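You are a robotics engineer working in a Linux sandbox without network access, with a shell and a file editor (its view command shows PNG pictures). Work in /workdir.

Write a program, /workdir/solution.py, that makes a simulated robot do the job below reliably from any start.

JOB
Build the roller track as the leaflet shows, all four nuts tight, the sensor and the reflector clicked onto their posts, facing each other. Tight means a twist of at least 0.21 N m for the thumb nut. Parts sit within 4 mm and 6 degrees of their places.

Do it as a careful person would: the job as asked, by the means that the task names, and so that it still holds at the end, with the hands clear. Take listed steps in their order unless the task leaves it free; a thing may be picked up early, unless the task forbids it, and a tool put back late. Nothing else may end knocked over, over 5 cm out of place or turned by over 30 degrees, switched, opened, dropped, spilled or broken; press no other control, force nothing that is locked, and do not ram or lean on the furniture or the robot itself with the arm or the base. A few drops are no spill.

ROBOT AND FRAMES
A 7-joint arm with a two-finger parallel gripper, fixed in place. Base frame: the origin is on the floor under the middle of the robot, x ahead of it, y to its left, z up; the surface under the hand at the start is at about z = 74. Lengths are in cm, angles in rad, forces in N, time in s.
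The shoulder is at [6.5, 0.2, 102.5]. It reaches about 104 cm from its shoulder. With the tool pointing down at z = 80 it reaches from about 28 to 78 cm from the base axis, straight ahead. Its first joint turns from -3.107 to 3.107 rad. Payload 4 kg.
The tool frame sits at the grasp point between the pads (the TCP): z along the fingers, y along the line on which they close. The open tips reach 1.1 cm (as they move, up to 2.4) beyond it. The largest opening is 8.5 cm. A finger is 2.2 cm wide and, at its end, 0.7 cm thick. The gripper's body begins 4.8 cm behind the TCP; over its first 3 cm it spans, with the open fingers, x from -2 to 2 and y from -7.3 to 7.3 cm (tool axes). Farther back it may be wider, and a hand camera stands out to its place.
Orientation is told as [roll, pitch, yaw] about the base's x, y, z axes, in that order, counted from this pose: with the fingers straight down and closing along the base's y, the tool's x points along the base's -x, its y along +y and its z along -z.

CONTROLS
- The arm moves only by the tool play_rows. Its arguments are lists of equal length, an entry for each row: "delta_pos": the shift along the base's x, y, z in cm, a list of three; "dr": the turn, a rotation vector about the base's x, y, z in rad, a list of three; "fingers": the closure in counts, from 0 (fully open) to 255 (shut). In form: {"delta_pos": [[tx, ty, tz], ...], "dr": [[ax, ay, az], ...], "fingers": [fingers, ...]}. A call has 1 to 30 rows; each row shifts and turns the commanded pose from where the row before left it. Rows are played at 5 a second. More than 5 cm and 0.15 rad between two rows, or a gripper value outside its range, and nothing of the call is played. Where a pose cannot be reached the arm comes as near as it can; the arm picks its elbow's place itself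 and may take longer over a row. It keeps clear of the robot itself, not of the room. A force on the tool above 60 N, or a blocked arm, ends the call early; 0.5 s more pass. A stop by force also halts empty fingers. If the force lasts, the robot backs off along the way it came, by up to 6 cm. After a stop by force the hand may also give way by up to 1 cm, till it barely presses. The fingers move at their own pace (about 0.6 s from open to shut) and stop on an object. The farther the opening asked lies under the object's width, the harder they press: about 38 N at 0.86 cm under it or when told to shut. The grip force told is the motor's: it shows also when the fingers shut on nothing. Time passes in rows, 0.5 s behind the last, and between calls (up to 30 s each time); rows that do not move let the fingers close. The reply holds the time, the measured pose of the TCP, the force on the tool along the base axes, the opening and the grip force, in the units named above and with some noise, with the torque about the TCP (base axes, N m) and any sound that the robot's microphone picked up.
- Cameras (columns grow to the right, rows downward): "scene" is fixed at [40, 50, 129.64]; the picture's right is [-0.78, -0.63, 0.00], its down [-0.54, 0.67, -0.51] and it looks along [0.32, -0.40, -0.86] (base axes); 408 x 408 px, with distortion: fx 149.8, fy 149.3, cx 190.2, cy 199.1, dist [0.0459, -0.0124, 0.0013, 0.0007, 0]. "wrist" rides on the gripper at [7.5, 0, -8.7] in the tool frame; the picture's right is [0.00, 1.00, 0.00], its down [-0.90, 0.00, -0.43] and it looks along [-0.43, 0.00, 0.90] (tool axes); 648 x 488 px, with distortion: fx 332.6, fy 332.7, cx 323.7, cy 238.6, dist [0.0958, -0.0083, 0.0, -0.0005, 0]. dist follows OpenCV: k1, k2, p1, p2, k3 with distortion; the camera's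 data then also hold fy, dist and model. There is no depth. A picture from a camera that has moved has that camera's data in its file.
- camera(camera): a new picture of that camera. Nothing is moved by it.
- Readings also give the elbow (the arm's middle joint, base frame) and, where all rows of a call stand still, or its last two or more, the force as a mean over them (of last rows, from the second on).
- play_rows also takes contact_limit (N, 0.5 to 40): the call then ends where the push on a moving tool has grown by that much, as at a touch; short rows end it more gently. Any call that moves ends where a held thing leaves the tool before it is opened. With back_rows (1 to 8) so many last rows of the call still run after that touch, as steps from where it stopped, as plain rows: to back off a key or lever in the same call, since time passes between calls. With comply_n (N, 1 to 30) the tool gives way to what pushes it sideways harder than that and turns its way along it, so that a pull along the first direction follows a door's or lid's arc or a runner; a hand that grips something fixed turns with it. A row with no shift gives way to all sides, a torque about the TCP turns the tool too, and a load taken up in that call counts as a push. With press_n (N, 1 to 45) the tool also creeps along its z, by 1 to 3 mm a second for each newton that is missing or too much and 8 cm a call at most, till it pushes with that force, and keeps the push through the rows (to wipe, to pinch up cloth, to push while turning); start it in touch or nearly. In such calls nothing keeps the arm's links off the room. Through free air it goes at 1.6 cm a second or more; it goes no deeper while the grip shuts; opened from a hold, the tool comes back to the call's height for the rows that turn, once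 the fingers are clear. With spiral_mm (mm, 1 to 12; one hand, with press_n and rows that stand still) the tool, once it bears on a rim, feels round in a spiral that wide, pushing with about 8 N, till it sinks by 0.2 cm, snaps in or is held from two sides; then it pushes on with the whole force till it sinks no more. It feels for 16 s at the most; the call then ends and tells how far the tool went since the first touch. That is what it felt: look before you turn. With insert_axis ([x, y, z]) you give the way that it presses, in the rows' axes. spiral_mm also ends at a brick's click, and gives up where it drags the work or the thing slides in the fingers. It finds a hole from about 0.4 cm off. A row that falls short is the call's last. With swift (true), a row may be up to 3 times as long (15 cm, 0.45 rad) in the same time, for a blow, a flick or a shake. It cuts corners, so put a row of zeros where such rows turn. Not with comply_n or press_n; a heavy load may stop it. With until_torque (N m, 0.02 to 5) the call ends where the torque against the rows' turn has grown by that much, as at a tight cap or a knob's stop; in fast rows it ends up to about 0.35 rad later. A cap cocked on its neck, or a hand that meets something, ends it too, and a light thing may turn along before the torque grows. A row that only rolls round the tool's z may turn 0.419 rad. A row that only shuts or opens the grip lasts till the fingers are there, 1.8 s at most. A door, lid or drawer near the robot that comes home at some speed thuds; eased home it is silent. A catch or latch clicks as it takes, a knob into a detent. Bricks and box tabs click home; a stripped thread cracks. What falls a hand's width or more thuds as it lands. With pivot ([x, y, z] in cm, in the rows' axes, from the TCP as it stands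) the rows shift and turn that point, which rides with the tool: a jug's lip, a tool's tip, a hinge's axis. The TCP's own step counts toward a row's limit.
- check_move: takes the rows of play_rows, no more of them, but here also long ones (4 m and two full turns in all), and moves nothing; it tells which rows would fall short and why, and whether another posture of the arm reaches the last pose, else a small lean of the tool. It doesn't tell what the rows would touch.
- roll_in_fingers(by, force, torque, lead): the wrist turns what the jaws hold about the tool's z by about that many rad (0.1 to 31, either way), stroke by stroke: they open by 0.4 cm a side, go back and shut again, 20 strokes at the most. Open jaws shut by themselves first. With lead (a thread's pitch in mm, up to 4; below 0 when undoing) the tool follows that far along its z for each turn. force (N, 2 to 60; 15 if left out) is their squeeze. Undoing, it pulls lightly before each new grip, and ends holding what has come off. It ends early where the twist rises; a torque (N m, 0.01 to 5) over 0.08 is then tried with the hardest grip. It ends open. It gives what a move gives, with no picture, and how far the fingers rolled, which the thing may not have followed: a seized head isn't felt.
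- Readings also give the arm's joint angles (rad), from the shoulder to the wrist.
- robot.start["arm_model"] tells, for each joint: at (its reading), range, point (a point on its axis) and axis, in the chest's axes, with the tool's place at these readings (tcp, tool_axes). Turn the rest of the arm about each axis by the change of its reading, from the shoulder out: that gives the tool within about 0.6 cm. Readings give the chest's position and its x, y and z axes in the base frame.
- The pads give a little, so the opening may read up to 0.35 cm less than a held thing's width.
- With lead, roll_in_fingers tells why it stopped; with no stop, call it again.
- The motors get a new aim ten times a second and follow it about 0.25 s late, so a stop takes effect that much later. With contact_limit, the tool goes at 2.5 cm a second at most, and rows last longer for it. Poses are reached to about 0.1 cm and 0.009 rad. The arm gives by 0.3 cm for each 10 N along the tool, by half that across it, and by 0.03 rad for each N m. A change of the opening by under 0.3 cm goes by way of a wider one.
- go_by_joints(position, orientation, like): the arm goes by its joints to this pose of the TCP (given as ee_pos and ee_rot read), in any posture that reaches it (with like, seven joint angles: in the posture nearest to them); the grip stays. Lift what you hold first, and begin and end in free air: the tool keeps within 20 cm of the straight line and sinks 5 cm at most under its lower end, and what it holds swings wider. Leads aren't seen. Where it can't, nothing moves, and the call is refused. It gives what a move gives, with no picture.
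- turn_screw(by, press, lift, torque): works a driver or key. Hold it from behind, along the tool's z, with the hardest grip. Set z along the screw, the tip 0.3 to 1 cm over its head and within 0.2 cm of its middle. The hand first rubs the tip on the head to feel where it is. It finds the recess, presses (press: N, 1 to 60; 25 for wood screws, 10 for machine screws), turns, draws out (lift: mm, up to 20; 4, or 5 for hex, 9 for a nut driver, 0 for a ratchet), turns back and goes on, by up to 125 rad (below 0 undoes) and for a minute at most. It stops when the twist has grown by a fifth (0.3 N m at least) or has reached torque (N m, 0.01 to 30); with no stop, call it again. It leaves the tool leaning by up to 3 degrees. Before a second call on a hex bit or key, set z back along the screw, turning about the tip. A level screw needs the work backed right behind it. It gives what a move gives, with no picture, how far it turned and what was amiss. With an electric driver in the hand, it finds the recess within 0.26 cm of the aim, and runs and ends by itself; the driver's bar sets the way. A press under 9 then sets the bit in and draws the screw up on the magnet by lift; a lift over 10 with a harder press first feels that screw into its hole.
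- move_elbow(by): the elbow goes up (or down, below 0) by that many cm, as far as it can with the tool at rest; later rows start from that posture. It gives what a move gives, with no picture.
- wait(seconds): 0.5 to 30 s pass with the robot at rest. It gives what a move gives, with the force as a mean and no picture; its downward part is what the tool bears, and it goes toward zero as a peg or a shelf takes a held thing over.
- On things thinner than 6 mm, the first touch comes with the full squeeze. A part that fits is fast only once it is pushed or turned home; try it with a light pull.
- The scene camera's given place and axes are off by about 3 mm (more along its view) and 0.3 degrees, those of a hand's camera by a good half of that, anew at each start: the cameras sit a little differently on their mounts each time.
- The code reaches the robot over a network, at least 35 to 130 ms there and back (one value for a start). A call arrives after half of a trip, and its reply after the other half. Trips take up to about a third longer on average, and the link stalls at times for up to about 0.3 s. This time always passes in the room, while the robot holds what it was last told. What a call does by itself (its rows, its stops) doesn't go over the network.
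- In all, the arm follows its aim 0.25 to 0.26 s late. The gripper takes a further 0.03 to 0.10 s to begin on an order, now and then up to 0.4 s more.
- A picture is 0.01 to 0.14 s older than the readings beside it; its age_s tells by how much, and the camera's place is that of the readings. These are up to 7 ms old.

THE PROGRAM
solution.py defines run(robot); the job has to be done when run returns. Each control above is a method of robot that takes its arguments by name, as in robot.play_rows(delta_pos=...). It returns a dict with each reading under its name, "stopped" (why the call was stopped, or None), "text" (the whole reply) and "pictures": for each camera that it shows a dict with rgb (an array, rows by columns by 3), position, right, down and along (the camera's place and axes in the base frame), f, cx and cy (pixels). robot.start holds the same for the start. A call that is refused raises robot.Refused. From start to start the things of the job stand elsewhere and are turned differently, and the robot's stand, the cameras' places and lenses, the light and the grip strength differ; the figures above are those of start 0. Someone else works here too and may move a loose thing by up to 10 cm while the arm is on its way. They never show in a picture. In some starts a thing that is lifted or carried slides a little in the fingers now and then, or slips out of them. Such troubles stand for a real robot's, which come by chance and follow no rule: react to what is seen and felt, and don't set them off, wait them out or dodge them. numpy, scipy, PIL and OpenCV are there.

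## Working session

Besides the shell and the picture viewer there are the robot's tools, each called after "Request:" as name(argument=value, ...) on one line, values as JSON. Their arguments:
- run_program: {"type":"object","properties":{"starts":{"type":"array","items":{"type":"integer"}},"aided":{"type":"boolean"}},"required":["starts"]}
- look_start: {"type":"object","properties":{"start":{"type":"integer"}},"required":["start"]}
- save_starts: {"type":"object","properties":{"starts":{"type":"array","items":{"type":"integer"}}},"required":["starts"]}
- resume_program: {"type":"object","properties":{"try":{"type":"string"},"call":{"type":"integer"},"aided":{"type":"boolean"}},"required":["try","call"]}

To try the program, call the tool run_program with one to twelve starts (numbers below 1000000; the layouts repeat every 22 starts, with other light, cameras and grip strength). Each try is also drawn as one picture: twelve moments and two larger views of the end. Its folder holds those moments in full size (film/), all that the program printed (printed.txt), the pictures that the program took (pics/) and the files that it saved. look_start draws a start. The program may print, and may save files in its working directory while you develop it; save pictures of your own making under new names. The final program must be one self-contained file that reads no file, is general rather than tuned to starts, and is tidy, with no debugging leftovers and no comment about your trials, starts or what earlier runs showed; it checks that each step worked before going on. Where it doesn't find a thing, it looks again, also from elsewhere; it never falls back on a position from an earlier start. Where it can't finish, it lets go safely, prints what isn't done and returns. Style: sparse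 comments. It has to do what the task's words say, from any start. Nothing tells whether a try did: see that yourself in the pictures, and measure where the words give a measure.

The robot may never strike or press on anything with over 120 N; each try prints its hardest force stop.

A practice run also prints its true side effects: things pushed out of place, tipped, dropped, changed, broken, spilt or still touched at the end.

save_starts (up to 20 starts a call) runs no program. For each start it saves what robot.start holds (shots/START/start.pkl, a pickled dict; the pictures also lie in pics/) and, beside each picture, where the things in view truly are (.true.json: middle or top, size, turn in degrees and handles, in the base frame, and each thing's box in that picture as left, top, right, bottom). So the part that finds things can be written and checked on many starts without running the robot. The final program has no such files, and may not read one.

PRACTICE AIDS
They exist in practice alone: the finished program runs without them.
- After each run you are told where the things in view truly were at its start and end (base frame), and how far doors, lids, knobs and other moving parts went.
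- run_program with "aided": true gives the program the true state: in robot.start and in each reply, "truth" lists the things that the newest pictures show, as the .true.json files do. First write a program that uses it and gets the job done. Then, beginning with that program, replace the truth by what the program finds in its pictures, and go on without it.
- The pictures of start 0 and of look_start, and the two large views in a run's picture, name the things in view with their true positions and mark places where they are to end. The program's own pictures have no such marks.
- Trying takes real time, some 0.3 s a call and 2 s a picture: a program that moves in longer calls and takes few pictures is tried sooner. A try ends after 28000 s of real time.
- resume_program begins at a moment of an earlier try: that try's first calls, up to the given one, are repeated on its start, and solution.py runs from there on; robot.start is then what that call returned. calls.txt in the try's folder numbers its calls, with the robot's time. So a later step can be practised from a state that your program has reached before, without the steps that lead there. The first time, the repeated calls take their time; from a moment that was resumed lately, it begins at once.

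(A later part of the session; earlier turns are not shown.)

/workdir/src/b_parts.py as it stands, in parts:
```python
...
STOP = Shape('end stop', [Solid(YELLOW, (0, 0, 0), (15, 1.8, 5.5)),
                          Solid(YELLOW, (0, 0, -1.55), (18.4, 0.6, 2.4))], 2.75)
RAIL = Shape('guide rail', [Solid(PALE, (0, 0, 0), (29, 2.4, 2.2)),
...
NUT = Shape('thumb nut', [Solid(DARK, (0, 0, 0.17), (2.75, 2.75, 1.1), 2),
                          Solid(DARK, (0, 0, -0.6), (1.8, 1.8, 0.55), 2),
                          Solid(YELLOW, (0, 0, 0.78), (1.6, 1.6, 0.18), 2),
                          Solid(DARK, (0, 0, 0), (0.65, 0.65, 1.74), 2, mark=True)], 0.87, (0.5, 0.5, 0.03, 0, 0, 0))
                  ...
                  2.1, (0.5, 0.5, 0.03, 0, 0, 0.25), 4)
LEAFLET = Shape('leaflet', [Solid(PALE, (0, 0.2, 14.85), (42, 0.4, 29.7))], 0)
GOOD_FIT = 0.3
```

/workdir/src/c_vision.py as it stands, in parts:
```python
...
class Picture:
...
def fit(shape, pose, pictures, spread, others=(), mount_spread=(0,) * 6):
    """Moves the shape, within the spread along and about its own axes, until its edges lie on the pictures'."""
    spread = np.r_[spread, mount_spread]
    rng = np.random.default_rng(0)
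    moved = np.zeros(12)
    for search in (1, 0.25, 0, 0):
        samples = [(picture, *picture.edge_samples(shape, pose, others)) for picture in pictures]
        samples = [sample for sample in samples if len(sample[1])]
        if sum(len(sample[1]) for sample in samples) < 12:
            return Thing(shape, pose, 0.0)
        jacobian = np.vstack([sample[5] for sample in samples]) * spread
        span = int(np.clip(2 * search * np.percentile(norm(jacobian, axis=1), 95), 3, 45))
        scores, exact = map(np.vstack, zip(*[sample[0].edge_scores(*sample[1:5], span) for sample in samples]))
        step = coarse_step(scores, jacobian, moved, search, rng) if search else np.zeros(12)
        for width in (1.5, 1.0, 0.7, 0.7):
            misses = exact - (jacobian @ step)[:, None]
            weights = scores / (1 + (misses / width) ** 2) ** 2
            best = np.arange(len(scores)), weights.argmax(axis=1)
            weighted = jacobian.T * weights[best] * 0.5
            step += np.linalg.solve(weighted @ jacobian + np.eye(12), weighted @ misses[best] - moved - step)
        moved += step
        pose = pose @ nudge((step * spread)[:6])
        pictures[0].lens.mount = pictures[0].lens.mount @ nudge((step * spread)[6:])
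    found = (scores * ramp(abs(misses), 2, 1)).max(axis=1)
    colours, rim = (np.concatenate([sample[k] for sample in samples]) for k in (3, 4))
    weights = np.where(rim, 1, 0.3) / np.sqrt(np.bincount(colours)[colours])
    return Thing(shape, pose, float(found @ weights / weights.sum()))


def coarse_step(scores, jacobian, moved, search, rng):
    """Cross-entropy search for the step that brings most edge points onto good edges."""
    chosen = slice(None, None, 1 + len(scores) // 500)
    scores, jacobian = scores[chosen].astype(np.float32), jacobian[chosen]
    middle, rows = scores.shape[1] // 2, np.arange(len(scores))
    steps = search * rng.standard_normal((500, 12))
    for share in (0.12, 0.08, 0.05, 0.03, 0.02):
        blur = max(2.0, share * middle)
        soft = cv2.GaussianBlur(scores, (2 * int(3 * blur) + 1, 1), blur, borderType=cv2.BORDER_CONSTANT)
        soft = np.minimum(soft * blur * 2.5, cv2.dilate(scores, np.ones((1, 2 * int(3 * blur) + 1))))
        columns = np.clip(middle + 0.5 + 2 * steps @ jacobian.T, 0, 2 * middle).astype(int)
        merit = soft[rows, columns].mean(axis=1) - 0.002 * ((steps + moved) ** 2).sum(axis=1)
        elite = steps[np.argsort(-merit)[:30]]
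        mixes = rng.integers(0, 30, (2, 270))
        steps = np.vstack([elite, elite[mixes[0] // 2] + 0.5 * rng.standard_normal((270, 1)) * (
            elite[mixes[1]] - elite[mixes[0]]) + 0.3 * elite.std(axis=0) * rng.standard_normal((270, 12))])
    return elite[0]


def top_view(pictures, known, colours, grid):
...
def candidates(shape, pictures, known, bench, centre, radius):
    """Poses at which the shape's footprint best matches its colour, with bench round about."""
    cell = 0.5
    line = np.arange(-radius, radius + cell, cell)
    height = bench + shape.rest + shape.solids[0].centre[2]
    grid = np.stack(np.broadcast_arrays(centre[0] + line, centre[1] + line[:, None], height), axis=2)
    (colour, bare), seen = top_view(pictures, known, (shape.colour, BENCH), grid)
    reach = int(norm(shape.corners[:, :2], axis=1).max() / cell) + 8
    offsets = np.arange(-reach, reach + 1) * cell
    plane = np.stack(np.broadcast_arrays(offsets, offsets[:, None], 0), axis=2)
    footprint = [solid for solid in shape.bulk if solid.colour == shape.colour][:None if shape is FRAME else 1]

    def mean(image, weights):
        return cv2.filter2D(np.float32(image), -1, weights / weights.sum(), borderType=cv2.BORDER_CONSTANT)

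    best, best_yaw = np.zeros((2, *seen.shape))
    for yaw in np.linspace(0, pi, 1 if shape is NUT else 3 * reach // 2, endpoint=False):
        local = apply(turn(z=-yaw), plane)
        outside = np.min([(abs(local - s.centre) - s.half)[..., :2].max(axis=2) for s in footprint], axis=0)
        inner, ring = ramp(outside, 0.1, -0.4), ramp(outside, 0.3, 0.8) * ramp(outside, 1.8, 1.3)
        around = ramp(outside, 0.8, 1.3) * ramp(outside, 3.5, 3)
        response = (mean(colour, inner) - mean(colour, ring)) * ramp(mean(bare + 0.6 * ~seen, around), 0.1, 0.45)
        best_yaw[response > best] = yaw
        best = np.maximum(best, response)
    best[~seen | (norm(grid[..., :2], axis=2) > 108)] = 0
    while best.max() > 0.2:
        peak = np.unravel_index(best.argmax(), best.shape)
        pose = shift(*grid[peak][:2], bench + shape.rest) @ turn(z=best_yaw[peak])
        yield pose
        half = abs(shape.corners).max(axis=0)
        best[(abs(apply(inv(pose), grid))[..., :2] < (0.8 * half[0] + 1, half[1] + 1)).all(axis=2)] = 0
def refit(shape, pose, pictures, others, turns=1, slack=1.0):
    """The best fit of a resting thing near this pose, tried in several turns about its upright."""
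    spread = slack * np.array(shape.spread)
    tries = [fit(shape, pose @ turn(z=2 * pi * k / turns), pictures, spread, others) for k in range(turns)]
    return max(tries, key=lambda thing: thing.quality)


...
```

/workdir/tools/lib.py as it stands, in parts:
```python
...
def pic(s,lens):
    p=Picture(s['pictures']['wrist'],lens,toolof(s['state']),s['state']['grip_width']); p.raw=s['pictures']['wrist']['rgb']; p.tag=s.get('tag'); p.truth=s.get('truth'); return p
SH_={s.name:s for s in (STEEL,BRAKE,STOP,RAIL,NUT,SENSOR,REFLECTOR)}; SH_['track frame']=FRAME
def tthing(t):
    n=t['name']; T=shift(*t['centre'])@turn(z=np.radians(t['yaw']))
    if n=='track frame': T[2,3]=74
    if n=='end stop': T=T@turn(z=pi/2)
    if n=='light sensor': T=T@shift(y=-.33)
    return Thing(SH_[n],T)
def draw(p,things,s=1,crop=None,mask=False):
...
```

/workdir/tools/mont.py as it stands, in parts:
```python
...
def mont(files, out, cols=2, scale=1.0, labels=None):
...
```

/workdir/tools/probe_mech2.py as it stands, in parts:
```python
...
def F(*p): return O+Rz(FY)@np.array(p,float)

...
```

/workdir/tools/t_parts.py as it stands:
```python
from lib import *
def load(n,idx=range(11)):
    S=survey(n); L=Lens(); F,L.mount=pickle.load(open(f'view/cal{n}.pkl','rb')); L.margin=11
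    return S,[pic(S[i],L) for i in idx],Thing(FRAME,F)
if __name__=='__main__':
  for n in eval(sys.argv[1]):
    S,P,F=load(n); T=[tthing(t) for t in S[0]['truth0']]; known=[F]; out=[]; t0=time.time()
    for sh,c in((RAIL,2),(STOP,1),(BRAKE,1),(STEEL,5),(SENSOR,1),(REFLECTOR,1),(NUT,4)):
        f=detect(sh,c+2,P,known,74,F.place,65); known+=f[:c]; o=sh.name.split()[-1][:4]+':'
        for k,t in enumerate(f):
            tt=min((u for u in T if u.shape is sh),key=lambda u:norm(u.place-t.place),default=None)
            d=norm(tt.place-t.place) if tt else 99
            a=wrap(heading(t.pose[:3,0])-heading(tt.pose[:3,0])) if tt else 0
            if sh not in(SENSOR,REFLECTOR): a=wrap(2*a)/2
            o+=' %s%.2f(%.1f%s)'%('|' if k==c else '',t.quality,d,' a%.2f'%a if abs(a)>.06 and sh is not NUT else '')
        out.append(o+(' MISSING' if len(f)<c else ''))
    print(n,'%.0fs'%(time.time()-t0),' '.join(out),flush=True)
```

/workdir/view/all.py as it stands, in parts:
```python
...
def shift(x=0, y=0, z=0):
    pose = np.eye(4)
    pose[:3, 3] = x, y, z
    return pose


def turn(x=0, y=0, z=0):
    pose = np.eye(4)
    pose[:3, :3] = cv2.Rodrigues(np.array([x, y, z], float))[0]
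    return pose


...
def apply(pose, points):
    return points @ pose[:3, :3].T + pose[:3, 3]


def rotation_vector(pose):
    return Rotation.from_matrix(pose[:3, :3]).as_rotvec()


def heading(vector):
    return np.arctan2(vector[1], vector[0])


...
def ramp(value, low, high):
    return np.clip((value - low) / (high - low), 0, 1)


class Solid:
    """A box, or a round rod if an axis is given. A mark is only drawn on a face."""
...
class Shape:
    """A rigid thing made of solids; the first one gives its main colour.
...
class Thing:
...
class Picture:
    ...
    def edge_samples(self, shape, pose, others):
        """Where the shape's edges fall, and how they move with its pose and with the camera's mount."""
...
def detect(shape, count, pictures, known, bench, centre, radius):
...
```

View /workdir/view/a.png

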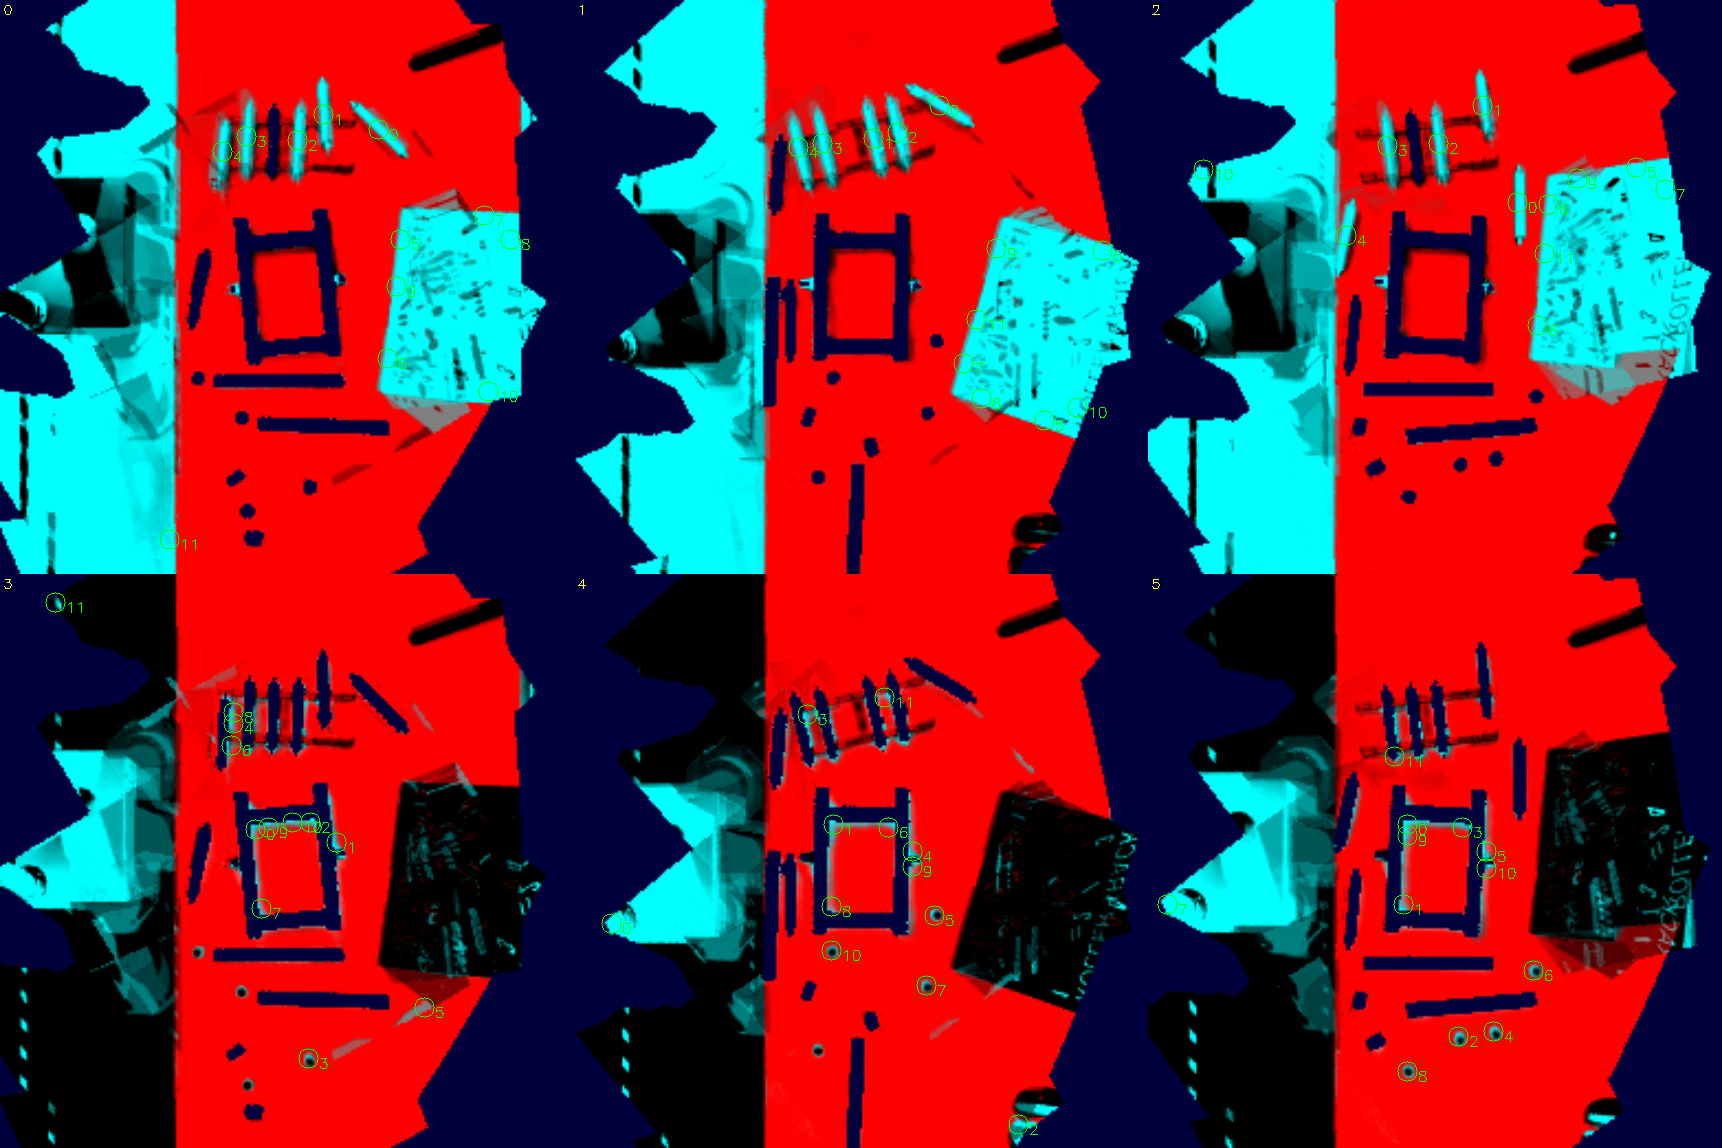

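```bash
cd /workdir && python - <<'E'
s=open('src/b_parts.py').read()
s=s.replace("""LEAFLET = Shape('leaflet', [Solid(PALE, (0, 0.2, 14.85), (42, 0.4, 29.7))], 0)
""","""LEAFLET = Shape('leaflet', [Solid(PALE, (0, 0.2, 14.85), (42, 0.4, 29.7))], 0.5, (2, 1, 1, 0, 0.04, 0.07))
LEAFLET_FOOT = Shape('foot of the leaflet', [Solid(PALE, (0, 0, 0), (42, 8, 1))], 0.5)
LEAFLET_LEAN = -pi / 6
""")
open('src/b_parts.py','w').write(s)
s=open('src/c_vision.py').read()
s=s.replace("""    reach = int(norm(shape.corners[:, :2], axis=1).max() / cell) + 8
""","""    if shape is NUT:
        colour = seen * (1 - bare + colour) / 2
    reach = int(norm(shape.corners[:, :2], axis=1).max() / cell) + 8
""")
s=s.replace("""        response = (mean(colour, inner) - mean(colour, ring)) * ramp(mean(bare + 0.6 * ~seen, around), 0.1, 0.45)
""","""        response = mean(colour, inner) - mean(colour + 0.4 * ~seen, ring)
        response *= ramp(mean(bare + 0.6 * ~seen, around), 0.1, 0.45)
""")
s+='''def detect_leaflet(pictures, known, bench, centre):
    found = []
    for pose in itertools.islice(candidates(LEAFLET_FOOT, pictures, known, bench, centre, 65), 6):
        if pose[:2, 1] @ (pose[:2, 3] - centre[:2]) < 0:
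            pose = pose @ turn(z=pi)
        found.append(refit(LEAFLET, pose @ shift(y=-4) @ turn(x=LEAFLET_LEAN), pictures, known))
    return sorted((thing for thing in found if thing.quality > 0.5), key=lambda thing: -thing.quality)[:1]


'''
open('src/c_vision.py','w').write(s)
s=open('tools/t_parts.py').read()
s=s.replace("    for sh,c in(","    lf=detect_leaflet(P,known,74,F.place); known+=lf; out.append(str([(round(l.quality,2),(l.place-F.place).round(1).tolist(),rotation_vector(turn(z=-heading(l.pose[:3,0]))@l.pose).round(2).tolist()) for l in lf]))\n    for sh,c in(")
open('tools/t_parts.py','w').write(s)
E
export OMP_NUM_THREADS=1; (python tools/t_parts.py "[0,1,3,4,5,6]" > view/o1.txt 2>&1 &) ; python tools/t_parts.py "range(7,13)"; sleep 10; cat view/o1.txt
```

```text
7 18s [(0.99, [23.8, 3.0, 0.5], [-0.52, -0.0, -0.0])] rail: 0.81(0.0) 0.73(0.1) |0.33(76.9 a1.57) stop: 0.69(0.1) |0.39(83.9 a0.99) roll: 0.66(0.2) roll: 0.58(0.1) 0.55(0.1) 0.49(0.4) 0.48(0.2) 0.42(0.1) |0.36(24.0) sens: 0.49(0.0) refl: 0.84(0.1) nut: 0.66(0.1) 0.64(0.1) 0.62(0.0) 0.55(0.1)
8 23s [(0.89, [22.6, -4.4, 0.5], [-0.52, 0.0, 0.0])] rail: 0.80(0.1) 0.72(0.1) stop: 0.81(0.1) |0.35(73.7 a1.13) roll: 0.69(0.1) |0.38(66.0 a-1.54) roll: 0.70(0.1) 0.63(0.1) 0.63(0.1) 0.58(0.1) 0.42(0.8) |0.34(16.7 a-1.54) sens: 0.51(0.1) refl: 0.83(0.1) |0.31(2.4 a-3.08) nut: 0.75(0.1) 0.74(0.2) 0.71(0.1) 0.70(0.1)
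9 20s [(0.97, [26.6, 4.2, 0.5], [-0.52, -0.0, -0.0])] rail: 0.76(0.2) 0.31(22.6) stop: 0.57(1.1) |0.36(82.9 a1.24) roll: 0.61(0.1) roll: 0.64(0.1) 0.60(0.1) 0.55(0.2) 0.44(0.8) 0.44(35.6 a0.27) |0.44(1.2) 0.42(49.4 a0.27) sens: 0.51(0.2) refl: 0.71(0.1) nut: 0.68(0.1) 0.66(0.2) 0.66(0.2) 0.60(0.1)
10 19s [(0.78, [18.8, -8.4, 0.5], [-0.52, -0.0, -0.0])] rail: 0.79(0.3) 0.77(0.2) |0.34(73.9 a1.51) 0.32(27.8 a-1.51) stop: 0.51(1.7) roll: 0.72(0.2) |0.30(38.0 a1.54) roll: 0.64(0.2) 0.62(0.0) 0.57(0.1) 0.56(0.1) 0.46(0.5) |0.45(59.2 a1.06) 0.38(74.1) sens: 0.55(0.3) refl: 0.66(0.3) nut: 0.78(0.2) 0.72(0.2) 0.63(0.2) 0.59(0.2)
11 20s [(0.84, [18.8, -10.0, 0.6], [-0.52, 0.0, 0.0])] rail: 0.80(0.1) 0.76(0.1) stop: 0.51(1.1) roll: 0.65(0.2) roll: 0.64(0.2) 0.62(0.3) 0.60(49.4 a1.21) 0.57(0.3) 0.56(0.3) |0.51(0.5) 0.37(20.0 a-0.26) sens: 0.49(0.1 a-0.08) refl: 0.67(0.1) nut: 0.68(0.2) 0.66(0.2) 0.62(0.2) 0.56(0.1)
12 19s [(0.8, [18.3, 2.5, 0.6], [-0.52, -0.0, -0.0])] rail: 0.75(0.1) 0.70(0.1) stop: 0.61(1.4) roll: 0.68(0.4) roll: 0.66(0.1) 0.62(0.5) 0.59(0.3) 0.54(0.8) 0.47(0.4) |0.38(82.6 a0.14) 0.36(25.4 a0.14) sens: 0.57(0.2) refl: 0.64(0.2) nut: 0.71(0.0) 0.69(0.2) 0.63(0.1) 0.62(0.2) |0.41(51.5)
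0 20s [(0.88, [24.0, -4.4, 0.5], [-0.52, 0.0, 0.0])] rail: 0.83(0.1) 0.82(0.2) |0.31(76.9 a1.57) stop: 0.49(1.4) |0.39(85.1 a1.11) roll: 0.70(0.1) |0.47(25.9 a0.33) roll: 0.67(0.2) 0.67(0.2) 0.64(37.7 a-1.46) 0.63(0.2) 0.59(0.1) |0.54(0.2) 0.35(24.6 a0.12) sens: 0.54(0.2) refl: 0.82(0.2) nut: 0.72(0.2) 0.71(0.2) 0.69(0.2) 0.67(0.2)
1 22s [(0.81, [26.2, 0.9, 0.6], [-0.52, -0.0, -0.0])] rail: 0.73(0.2) 0.70(0.2) stop: 0.72(0.2) |0.36(82.3 a1.08) roll: 0.62(0.2) roll: 0.58(17.6 a-0.39) 0.57(0.2) 0.52(0.3) 0.51(0.1) 0.46(0.3) |0.40(0.3) 0.37(22.2 a-0.24) sens: 0.41(0.2 a0.11) refl: 0.81(0.2) nut: 0.65(0.1) 0.63(0.2) 0.63(0.1) 0.62(0.2)
3 21s [(0.94, [23.1, 4.0, 0.7], [-0.52, 0.0, 0.0])] rail: 0.87(0.1) 0.81(0.1) stop: 0.76(0.1) roll: 0.69(0.1) roll: 0.63(0.1) 0.61(0.1) 0.59(0.1) 0.56(0.7) 0.54(0.1) |0.36(89.1 a0.10) 0.34(31.9 a0.10) sens: 0.49(0.1) refl: 0.88(0.1) nut: 0.72(0.1) 0.71(0.1) 0.70(0.1) 0.63(0.0)
4 19s [(0.97, [16.6, 6.5, 0.6], [-0.52, -0.0, -0.0])] rail: 0.84(0.0) 0.69(0.0) stop: 0.84(0.1) roll: 0.66(0.1) roll: 0.78(0.2) 0.74(0.1) 0.62(0.1) 0.60(0.1) 0.53(0.1) |0.50(20.9 a1.35) 0.33(59.3) sens: 0.48(0.1) |0.34(107.1 a2.36) refl: 0.88(0.1) nut: 0.76(0.0) 0.75(0.0) 0.73(0.1) 0.72(0.0)
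5 19s [(0.95, [18.8, 4.7, 0.5], [-0.52, 0.0, 0.0])] rail: 0.87(0.0) 0.84(0.1) stop: 0.84(0.1) roll: 0.70(0.0) roll: 0.64(0.0) 0.61(0.1) 0.59(0.1) 0.58(0.2) 0.57(0.2) |0.34(36.8) 0.33(61.8) sens: 0.51(0.1) |0.41(79.3 a2.24) refl: 0.93(0.1 a3.11) |0.35(2.4 a3.00) nut: 0.69(0.1) 0.68(0.1) 0.64(0.0) 0.60(0.1)
6 19s [(0.95, [24.2, -0.4, 0.6], [-0.52, 0.0, 0.0])] rail: 0.85(0.1) 0.85(0.1) |0.35(38.1 a-1.48) stop: 0.43(1.6) roll: 0.77(0.1) |0.52(14.8 a-1.39) roll: 0.70(0.1) 0.65(0.0) 0.62(0.1) 0.58(0.3) 0.57(0.2) |0.34(73.1 a-1.55) sens: 0.51(0.1) |0.32(101.5 a2.55) 0.30(34.1 a-1.37) refl: 0.88(0.1) nut: 0.73(0.1) 0.67(0.0) 0.66(0.1) 0.57(0.1)
```

```bash
cd /workdir && cat > tools/t_dbg.py <<'E'
from t_parts import *
tiles=[];lab=[]
for n,sh,c in ((11,STEEL,6),(0,STEEL,6),(1,STEEL,6),(12,STEEL,5),(9,STEEL,7),(0,STOP,1),(6,STOP,1),(12,STOP,1)):
    S,P,F=load(n); T=[tthing(t) for t in S[0]['truth0']]
    known=[F]; known+=detect_leaflet(P,known,74,F.place); known+=[t for t in T[1:] if t.shape in(RAIL,BRAKE)]
    for t in detect(sh,c,P,known,74,F.place,65):
        d=min(norm(u.place-t.place) for u in T if u.shape is sh)
        if d>.7:
            cnt=[len(p.edge_samples(sh,t.pose,known)[0]) for p in P]; print(n,sh.name,'%.2f %.1f'%(t.quality,d),cnt)
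            for k in np.argsort(cnt)[::-1][:1+(d<3)]:
                im=draw(P[k],[t],2,25); sc=min(1,400/max(im.shape)); tiles.append(cv2.resize(im,None,fx=sc,fy=sc)); lab.append('%d %.2f %.1f'%(n,t.quality,d))
mont(tiles,'view/a.png',5,.95,lab)
E
OMP_NUM_THREADS=1 python tools/t_dbg.py
```

```text
11 steel roller 0.60 49.4 [0, 0, 0, 0, 80, 0, 0, 0, 0, 0, 0]
0 steel roller 0.64 37.7 [0, 0, 0, 0, 78, 0, 0, 0, 0, 0, 0]
1 steel roller 0.58 17.6 [13, 0, 0, 0, 0, 16, 60, 0, 0, 14, 13]
12 steel roller 0.54 0.8 [122, 115, 0, 0, 0, 58, 137, 0, 0, 120, 74]
9 steel roller 0.44 0.8 [8, 55, 0, 0, 0, 132, 137, 0, 0, 0, 33]
9 steel roller 0.44 1.2 [122, 135, 0, 0, 0, 84, 137, 0, 29, 129, 95]
9 steel roller 0.37 22.6 [135, 0, 0, 0, 0, 0, 68, 0, 0, 0, 0]
9 steel roller 0.34 88.2 [0, 0, 135, 117, 0, 0, 0, 0, 0, 0, 0]
0 end stop 0.49 1.4 [0, 115, 69, 19, 20, 0, 0, 188, 182, 154, 10]
6 end stop 0.43 1.6 [47, 175, 67, 0, 0, 0, 0, 91, 121, 118, 40]
12 end stop 0.61 1.4 [6, 165, 86, 0, 0, 0, 0, 128, 121, 112, 25]
```

View /workdir/view/a.png

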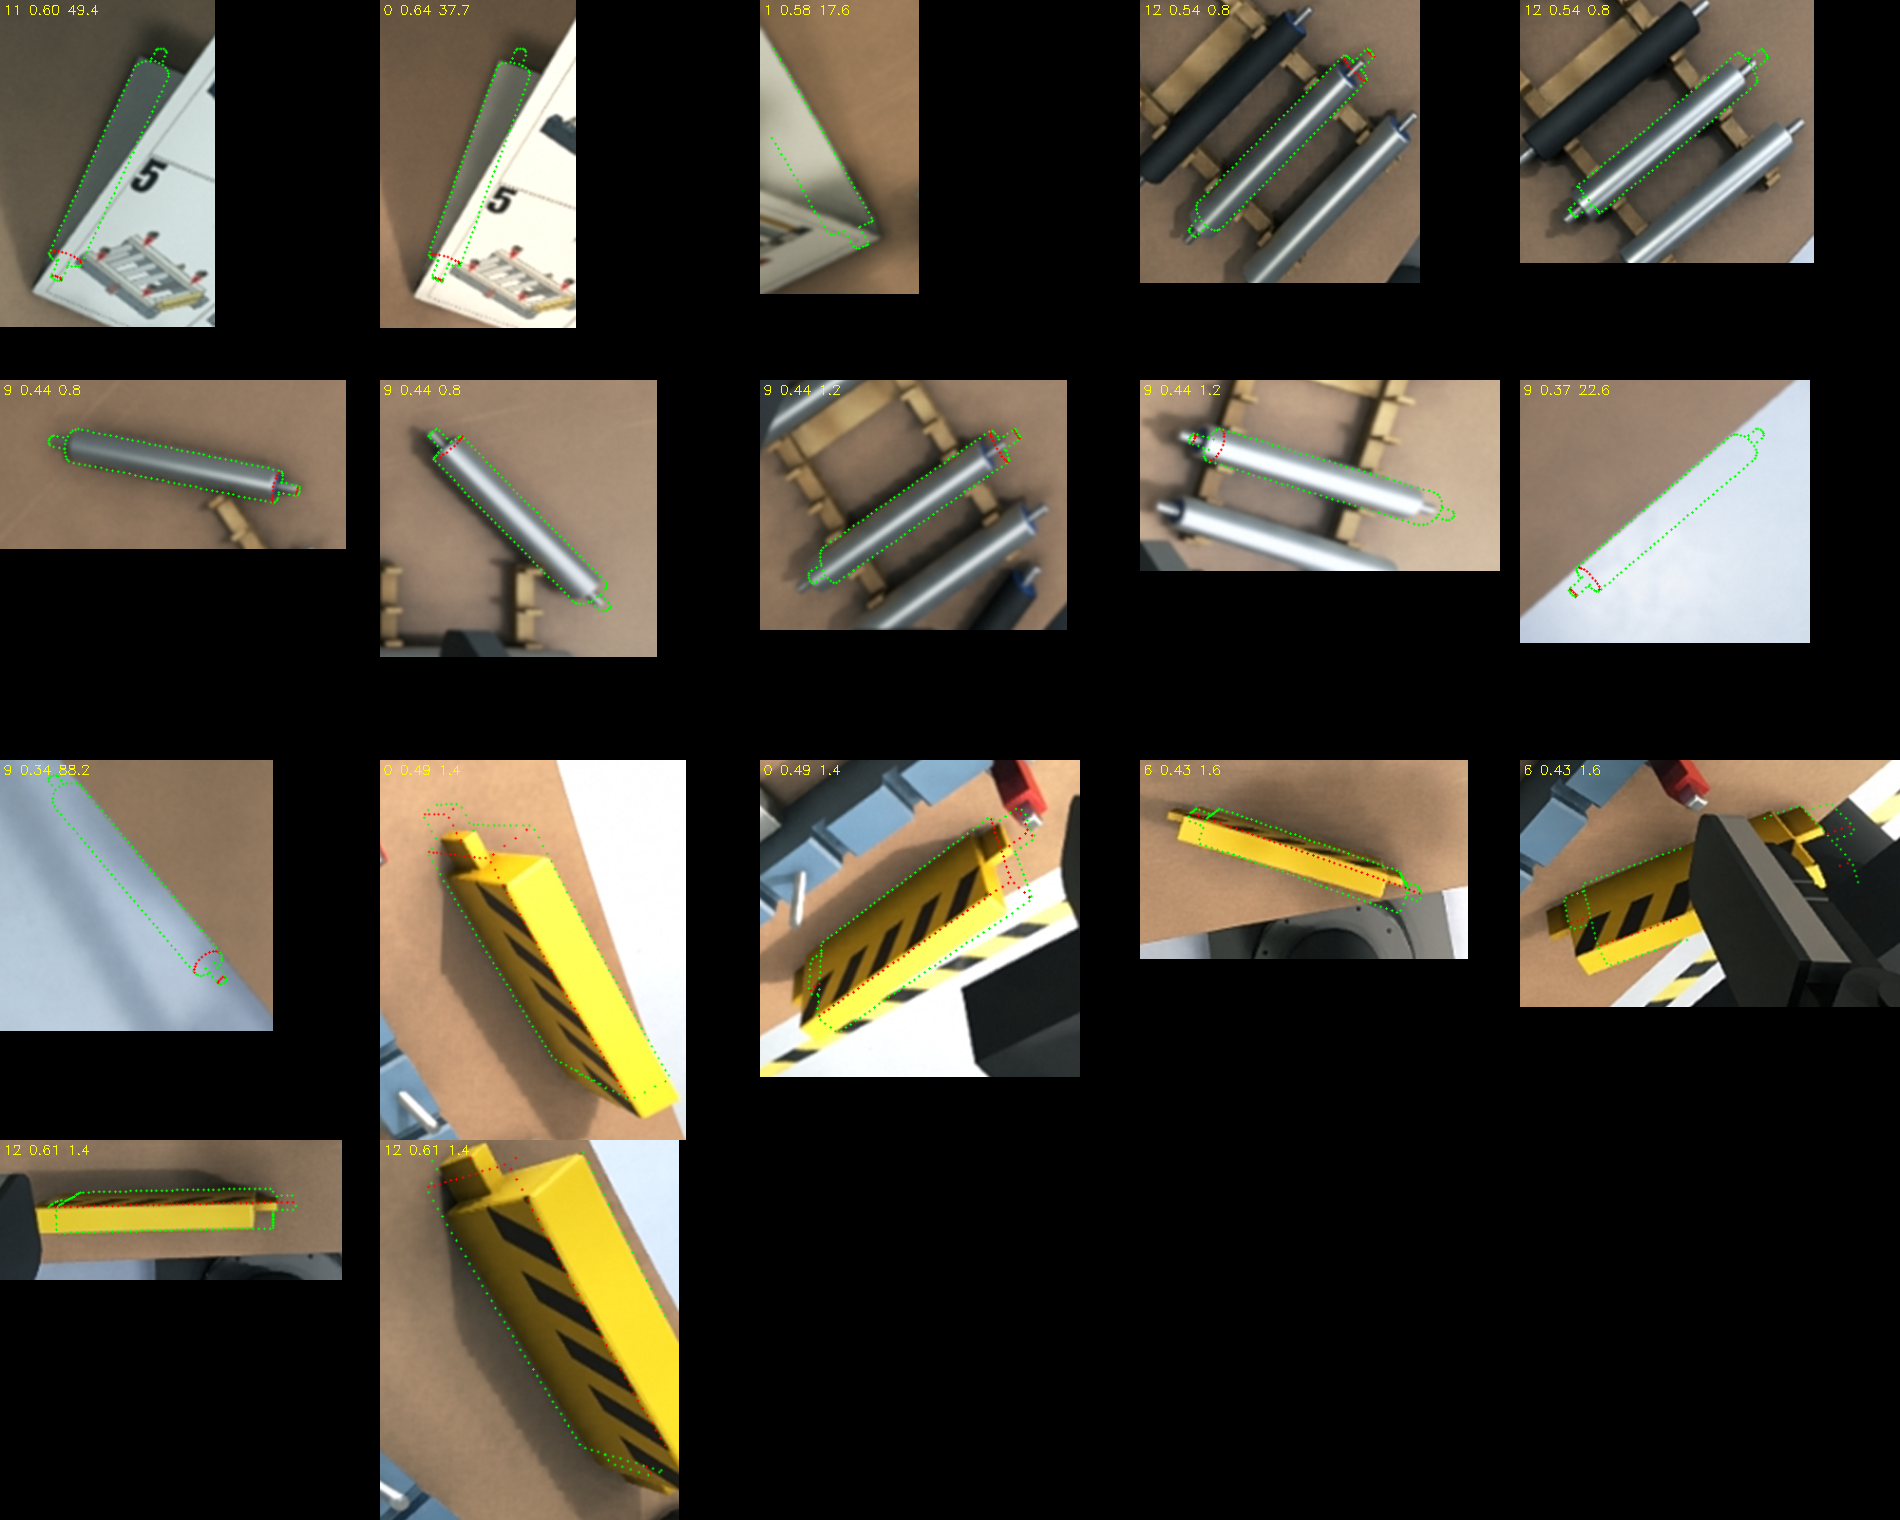

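```bash
cd /workdir && python - <<'E'
s=open('src/b_parts.py').read()
s=s.replace("""LEAFLET_FOOT = Shape('foot of the leaflet', [Solid(PALE, (0, 0, 0), (42, 8, 1))], 0.5)
""","""LEAFLET_FOOT = Shape('foot of the leaflet', [Solid(PALE, (0, 0, 0), (42, 19, 0.5))], 0.5)
""")
s=s.replace("(18.4, 0.6, 2.4))], 2.75)","(18.4, 0.6, 2.4))], 2.75, (1.2, 0.7, 0.03, 0, 0, 0.04))")
open('src/b_parts.py','w').write(s)
s=open('src/c_vision.py').read()
i=s.index('def detect_leaflet')
s=s[:i]+'''def detect_leaflet(pictures, known, bench, centre):
    """The leaning leaflet and its foot, or nothing."""
    for foot in itertools.islice(candidates(LEAFLET_FOOT, pictures, known, bench, centre, 65), 6):
        if foot[:2, 1] @ (foot[:2, 3] - centre[:2]) < 0:
            foot = foot @ turn(z=pi)
        board = refit(LEAFLET, foot @ shift(y=-9.5) @ turn(x=LEAFLET_LEAN), pictures, known)
        if board.quality > 0.6:
            return [board, Thing(LEAFLET_FOOT, board.pose @ turn(x=-LEAFLET_LEAN) @ shift(y=9.5, z=-0.25))]
    return []


'''
s=s.replace("""            elite[mixes[1]] - elite[mixes[0]]) + 0.3 * elite.std(axis=0) * rng.standard_normal((270, 12))])
""","""            elite[mixes[1]] - elite[mixes[0]]) + 0.3 * elite.std(axis=0) * rng.standard_normal((270, 12))])
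        sweeps = np.linspace(-2, 2, 41)[:, None, None] * search * np.eye(12)[:6]
        steps = np.vstack([steps, (elite[0] + sweeps).reshape(-1, 12)])
""")
s=s.replace("""    return Thing(shape, pose, float(found @ weights / weights.sum()))
""","""    normals = np.vstack([sample[2] for sample in samples])
    lopsided = max(norm(found[own] @ normals[own] - found[own].mean() * normals[own].sum(axis=0)) / own.sum()
                   for own in [rim])
    return Thing(shape, pose, float(found @ weights / weights.sum()))
""") if 0 else s
open('src/c_vision.py','w').write(s)
E
export OMP_NUM_THREADS=1; (python tools/t_parts.py "[0,1,3,4,5,6]" > view/o1.txt 2>&1 &) ; python tools/t_parts.py "range(7,13)"; sleep 10; cat view/o1.txt
```

```text
7 23s [(0.99, [23.8, 3.0, 0.5], [-0.52, -0.0, -0.0]), (1.0, [33.2, 4.1, 0.3], [-0.0, -0.0, -0.0])] rail: 0.81(0.0) 0.73(0.1) |0.33(76.9 a1.57) stop: 0.69(0.1) |0.31(77.1 a1.02) roll: 0.66(0.2) |0.36(11.5 a0.07) roll: 0.58(0.2) 0.54(0.6) 0.52(0.3) 0.50(0.4) 0.41(0.1) |0.37(24.0) sens: 0.49(0.0) refl: 0.84(0.1) |0.30(2.3 a3.05) nut: 0.66(0.1) 0.64(0.1) 0.63(0.0) 0.55(0.1)
8 24s [(0.89, [22.6, -4.4, 0.5], [-0.52, 0.0, 0.0]), (1.0, [32.1, -3.6, 0.2], [-0.0, 0.0, 0.0])] rail: 0.80(0.1) 0.72(0.1) stop: 0.82(0.1) |0.38(74.0 a1.12) roll: 0.69(0.1) roll: 0.70(0.1) 0.63(0.1) 0.63(0.1) 0.59(0.1) 0.42(0.8) sens: 0.51(0.1) refl: 0.83(0.1 a-3.13) |0.31(2.4 a-3.08) nut: 0.75(0.1) 0.74(0.2) 0.71(0.1) 0.70(0.1)
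9 26s [(0.97, [26.6, 4.2, 0.5], [-0.52, -0.0, -0.0]), (1.0, [35.8, 6.9, 0.2], [0.0, -0.0, 0.0])] rail: 0.76(0.2) 0.31(22.5) stop: 0.77(0.1) |0.37(83.0 a1.24) roll: 0.61(0.1) roll: 0.65(0.1) 0.61(0.1) 0.56(0.1) 0.55(0.2) 0.44(0.8) |0.44(35.6 a0.27) 0.42(49.4 a0.27) sens: 0.50(0.2) refl: 0.71(0.2) nut: 0.68(0.1) 0.67(0.2) 0.65(0.2) 0.60(0.1)
10 24s [(0.78, [18.8, -8.4, 0.5], [-0.52, -0.0, -0.0]), (1.0, [26.1, -14.4, 0.3], [0.0, -0.0, 0.0])] rail: 0.79(0.3) 0.77(0.2) |0.34(73.9 a1.51) 0.32(27.6 a-1.51) stop: 0.68(0.1) roll: 0.72(0.2) |0.30(38.0 a1.54) roll: 0.63(0.2) 0.61(0.1) 0.56(0.1) 0.52(0.3) 0.47(1.2) |0.38(74.1) 0.37(104.3 a1.52) sens: 0.55(0.3) refl: 0.65(0.3) nut: 0.78(0.2) 0.72(0.2) 0.63(0.2) 0.59(0.2)
11 22s [(0.84, [18.8, -10.0, 0.6], [-0.52, 0.0, 0.0]), (1.0, [28.3, -10.8, 0.4], [0.0, 0.0, -0.0])] rail: 0.80(0.1) 0.76(0.1) stop: 0.51(1.1) roll: 0.65(0.2) roll: 0.62(0.3) 0.62(0.3) 0.57(0.3) 0.56(0.3) 0.54(0.4) |0.37(20.0 a-0.26) sens: 0.49(0.1 a-0.08) refl: 0.67(0.1) nut: 0.69(0.2) 0.68(0.2) 0.62(0.2) 0.56(0.1)
12 19s [(0.8, [18.3, 2.5, 0.6], [-0.52, -0.0, -0.0]), (1.0, [27.8, 2.9, 0.3], [0.0, -0.0, 0.0])] rail: 0.75(0.1) 0.70(0.1) stop: 0.61(1.4) roll: 0.68(0.1) roll: 0.66(0.1) 0.64(0.1) 0.62(0.5) 0.59(0.3) 0.48(0.4) |0.38(82.6 a0.14) 0.37(24.9 a0.14) sens: 0.57(0.2) refl: 0.64(0.2) nut: 0.71(0.0) 0.69(0.2) 0.64(0.1) 0.61(0.2) |0.40(51.5)
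0 27s [(0.88, [24.0, -4.4, 0.5], [-0.52, 0.0, 0.0]), (1.0, [33.4, -3.5, 0.3], [0.0, 0.0, -0.0])] rail: 0.83(0.1) 0.82(0.2) |0.31(76.9 a1.57) stop: 0.77(0.2) |0.40(85.1 a1.11) roll: 0.70(0.1) |0.47(25.9 a0.33) roll: 0.67(0.2) 0.67(0.2) 0.64(0.2) 0.59(0.1) 0.54(0.2) |0.35(24.6 a0.12) 0.35(69.1 a-0.21) sens: 0.54(0.2) refl: 0.82(0.2) nut: 0.72(0.2) 0.71(0.2) 0.69(0.2) 0.67(0.2)
1 22s [(0.8, [26.2, 0.9, 0.6], [-0.52, -0.0, -0.0]), (1.0, [35.6, 0.1, 0.3], [-0.0, -0.0, -0.0])] rail: 0.73(0.2) 0.70(0.2) stop: 0.72(0.2) |0.34(82.4 a1.08) roll: 0.62(0.2) roll: 0.57(0.2) 0.51(0.3) 0.50(0.1) 0.47(0.3) 0.40(0.3) |0.37(22.2 a-0.24) sens: 0.41(0.2 a0.11) refl: 0.81(0.2) nut: 0.65(0.1) 0.64(0.1) 0.63(0.2) 0.62(0.2)
3 26s [(0.94, [23.1, 4.0, 0.7], [-0.52, 0.0, 0.0]), (1.0, [32.6, 3.7, 0.4], [0.0, 0.0, -0.0])] rail: 0.87(0.1) 0.81(0.1) stop: 0.76(0.1) roll: 0.69(0.1) roll: 0.66(0.0) 0.64(0.1) 0.61(0.1) 0.59(0.1) 0.55(0.1) |0.35(89.7 a0.10) 0.34(31.9 a0.10) sens: 0.48(0.1) refl: 0.87(0.1) nut: 0.72(0.1) 0.71(0.1) 0.71(0.1) 0.63(0.0)
4 23s [(0.97, [16.6, 6.5, 0.6], [-0.52, -0.0, -0.0]), (1.0, [26.1, 6.4, 0.3], [-0.0, -0.0, -0.0])] rail: 0.84(0.0) 0.69(0.0) stop: 0.84(0.1) roll: 0.67(0.1) |0.30(14.5) roll: 0.78(0.2) 0.74(0.1) 0.61(0.1) 0.60(0.1) 0.51(0.1) |0.33(59.2) 0.31(26.6) sens: 0.48(0.1) |0.34(107.0 a2.41) refl: 0.88(0.1) nut: 0.76(0.0) 0.75(0.0) 0.73(0.1) 0.72(0.0)
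5 21s [(0.95, [18.8, 4.7, 0.5], [-0.52, 0.0, 0.0]), (1.0, [28.3, 4.1, 0.3], [-0.0, 0.0, 0.0])] rail: 0.87(0.0) 0.84(0.1) |0.30(74.9 a1.48) stop: 0.84(0.1) roll: 0.70(0.0) |0.50(5.5) roll: 0.63(0.1) 0.61(0.1) 0.59(0.2) 0.58(0.2) 0.56(0.2) |0.35(36.9) 0.33(61.8) sens: 0.51(0.1) |0.42(79.3 a2.24) refl: 0.92(0.1) |0.34(2.7 a-0.15) nut: 0.69(0.1) 0.68(0.1) 0.64(0.0) 0.60(0.1)
6 20s [(0.95, [24.2, -0.4, 0.6], [-0.52, 0.0, 0.0]), (1.0, [33.7, -1.0, 0.3], [-0.0, 0.0, 0.0])] rail: 0.85(0.1) 0.85(0.1) |0.35(38.1 a-1.48) stop: 0.43(1.6) roll: 0.77(0.1) |0.53(14.8 a-1.39) roll: 0.70(0.1) 0.65(0.0) 0.62(0.1) 0.60(0.3) 0.57(0.2) |0.35(73.8 a-1.55) sens: 0.51(0.1) |0.31(101.4 a2.67) 0.30(34.1 a-1.37) refl: 0.87(0.1) nut: 0.73(0.1) 0.67(0.0) 0.66(0.1) 0.58(0.1)
```

```bash
cd /workdir && cat > tools/t_dbg.py <<'E'
from t_parts import *
for n,sh in ((6,STOP),(11,STOP),(12,STOP),(10,STEEL),(9,STEEL),(8,STEEL)):
    S,P,F=load(n); T=[tthing(t) for t in S[0]['truth0']]
    known=[F]+[t for t in T[1:] if t.shape in(RAIL,BRAKE)]
    for c in itertools.islice(candidates(sh,P,known,74,F.place,65),1 if sh is STOP else 5):
        u=min((u for u in T if u.shape is sh),key=lambda u:norm(u.place-c[:3,3]))
        a=refit(sh,c,P,known); b=refit(sh,a.pose,P,known); g=refit(sh,u.pose,P,known,slack=.3)
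        f=lambda p:apply(inv(u.pose),p[:3,3]).round(1)
        if norm(a.place-u.place)>.6: print(n,f(c),'%.2f'%a.quality,f(a.pose),'%.2f'%b.quality,f(b.pose),'truth %.2f'%g.quality,f(g.pose))
E
OMP_NUM_THREADS=1 python tools/t_dbg.py
```

```text
6 [-1.5 -0.6  0. ] 0.43 [-1.6  0.3  0.1] 0.80 [-0.   0.1  0. ] truth 0.82 [-0.   0.1 -0. ]
11 [ 1.  -0.6  0. ] 0.51 [1.1 0.1 0. ] 0.78 [-0.1  0.1  0. ] truth 0.81 [-0.1  0.1 -0. ]
12 [-62.3 -54.3   0. ] 0.29 [-63.5 -56.5   0. ] 0.40 [-63.4 -57.7   0. ] truth 0.82 [-0.  0.  0.]
10 [ 1.3  0.  -0.6] 0.47 [ 1.2  0.  -0. ] 0.56 [ 0.1  0.  -0. ] truth 0.57 [0.1 0.  0. ]
9 [ 0.  -0.1  0.6] 0.44 [ 0.3 -0.2  0.7] 0.43 [ 0.4 -0.1  0.7] truth 0.48 [0.2 0.1 0. ]
8 [-25.9   6.7   0.6] 0.39 [-25.5   6.7  -0. ] 0.39 [-25.5   6.8  -0.1] truth 0.59 [ 0.   0.1 -0. ]
```

```bash
cd /workdir && python - <<'E'
s=open('src/c_vision.py').read()
s=s.replace("""    return max(tries, key=lambda thing: thing.quality)
""","""    best = max(tries, key=lambda thing: thing.quality)
    if best.quality > 0.2:
        best = max(best, fit(shape, best.pose, pictures, spread, others), key=lambda thing: thing.quality)
    return best
""")
open('src/c_vision.py','w').write(s)
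import pickle
for r in ('008','010'):
    S=pickle.load(open(f'runs/{r}_start0/shots.pkl','rb'))
    print(r,[(i,s.get('tag'),s['state']['grip_width']) for i,s in enumerate(S)])
print(S[3]['truth'][:3])
E
```

```text
008 [(0, 'pre roller', 4.04), (1, 'grip roller', 2.45), (2, 'held roller', 0.0), (3, 'over roller', 0.0), (4, 'in roller', 0.0), (5, 'after roller', 3.28), (6, 'pre roller', 4.02), (7, 'grip roller', 2.44), (8, 'held roller', 2.44), (9, 'over roller', 2.44), (10, 'in roller', 2.46), (11, 'after roller', 3.26), (12, 'pre roller', 3.97), (13, 'grip roller', 2.44), (14, 'held roller', 2.44), (15, 'over roller', 2.44), (16, 'in roller', 2.44), (17, 'after roller', 3.28), (18, 'pre roller', 4.0), (19, 'grip roller', 2.44), (20, 'held roller', 2.44), (21, 'over roller', 2.44), (22, 'in roller', 2.44), (23, 'after roller', 3.28), (24, 'pre roller', 3.98), (25, 'grip roller', 2.46), (26, 'held roller', 2.46), (27, 'over roller', 2.46), (28, 'in roller', 2.46), (29, 'after roller', 3.26), (30, 'pre roller', 4.01), (31, 'grip roller', 2.46), (32, 'held roller', 2.46), (33, 'over roller', 2.46), (34, 'in roller', 2.46), (35, 'after roller', 3.28), (36, 'pre stop', 3.47), (37, 'grip stop', 1.8), (38, 'held stop', 1.8), (39, 'over stop', 1.8), (40, 'in stop', 1.8), (41, 'after stop', 2.84), (42, 'pre rail', 4.02), (43, 'grip rail', 2.38), (44, 'held rail', 2.38), (45, 'over rail', 2.38), (46, 'in rail', 2.38), (47, 'after rail', 3.02), (48, 'pre rail', 4.04), (49, 'grip rail', 2.4), (50, 'held rail', 2.4), (51, 'over rail', 2.4), (52, 'in rail', 2.4), (53, 'after rail', 3.05)]
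010 [(0, 'pre rail', 4.04), (1, 'grip rail', 2.39), (2, 'held rail', 2.39), (3, 'over rail', 2.39), (4, 'in rail', 2.39), (5, 'after rail', 3.23), (6, 'pre rail', 4.05), (7, 'grip rail', 2.39), (8, 'held rail', 2.39), (9, 'over rail', 2.39), (10, 'in rail', 2.39), (11, 'after rail', 3.21), (12, 'pre nut', 4.53), (13, 'grip nut', 2.8), (14, 'held nut', 2.8), (15, 'over nut', 2.8), (16, 'on nut', 2.8), (17, 'rolled', 0.0), (18, 'after nut', 4.02), (19, 'pre nut', 4.49), (20, 'grip nut', 2.78), (21, 'held nut', 2.78), (22, 'over nut', 2.78), (23, 'on nut', 2.78), (24, 'rolled', 4.17), (25, 'rolled', 4.17), (26, 'rolled', 4.1), (27, 'after nut', 4.02), (28, 'pre reflector', 4.54), (29, 'grip reflector', 1.79), (30, 'held reflector', 1.79), (31, 'over', 1.79), (32, 'on', 1.79), (33, 'pressed', 1.79), (34, 'after', 3.36), (35, 'pre light sensor', 4.48), (36, 'grip light sensor', 2.93), (37, 'held light sensor', 2.9), (38, 'over', 2.9), (39, 'on', 2.9), (40, 'pressed', 2.9), (41, 'after', 3.36)]
[{'name': 'track frame', 'centre': [51.1, 6.2, 78.4], 'size': [32.8, 26.6, 8.9], 'yaw': -87.0, 'tilt': 0, 'foot_top_z': [74.0, 82.9]}, {'name': 'steel roller', 'centre': [30.8, -4.7, 75.2], 'size': [18.2, 2.5, 2.5], 'yaw': -78.0, 'tilt': 0, 'foot_top_z': [74.0, 76.5]}, {'name': 'steel roller', 'centre': [40.9, -24.6, 76.4], 'size': [18.2, 2.5, 2.5], 'yaw': -97.0, 'tilt': 0, 'foot_top_z': [75.2, 77.7]}]
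```

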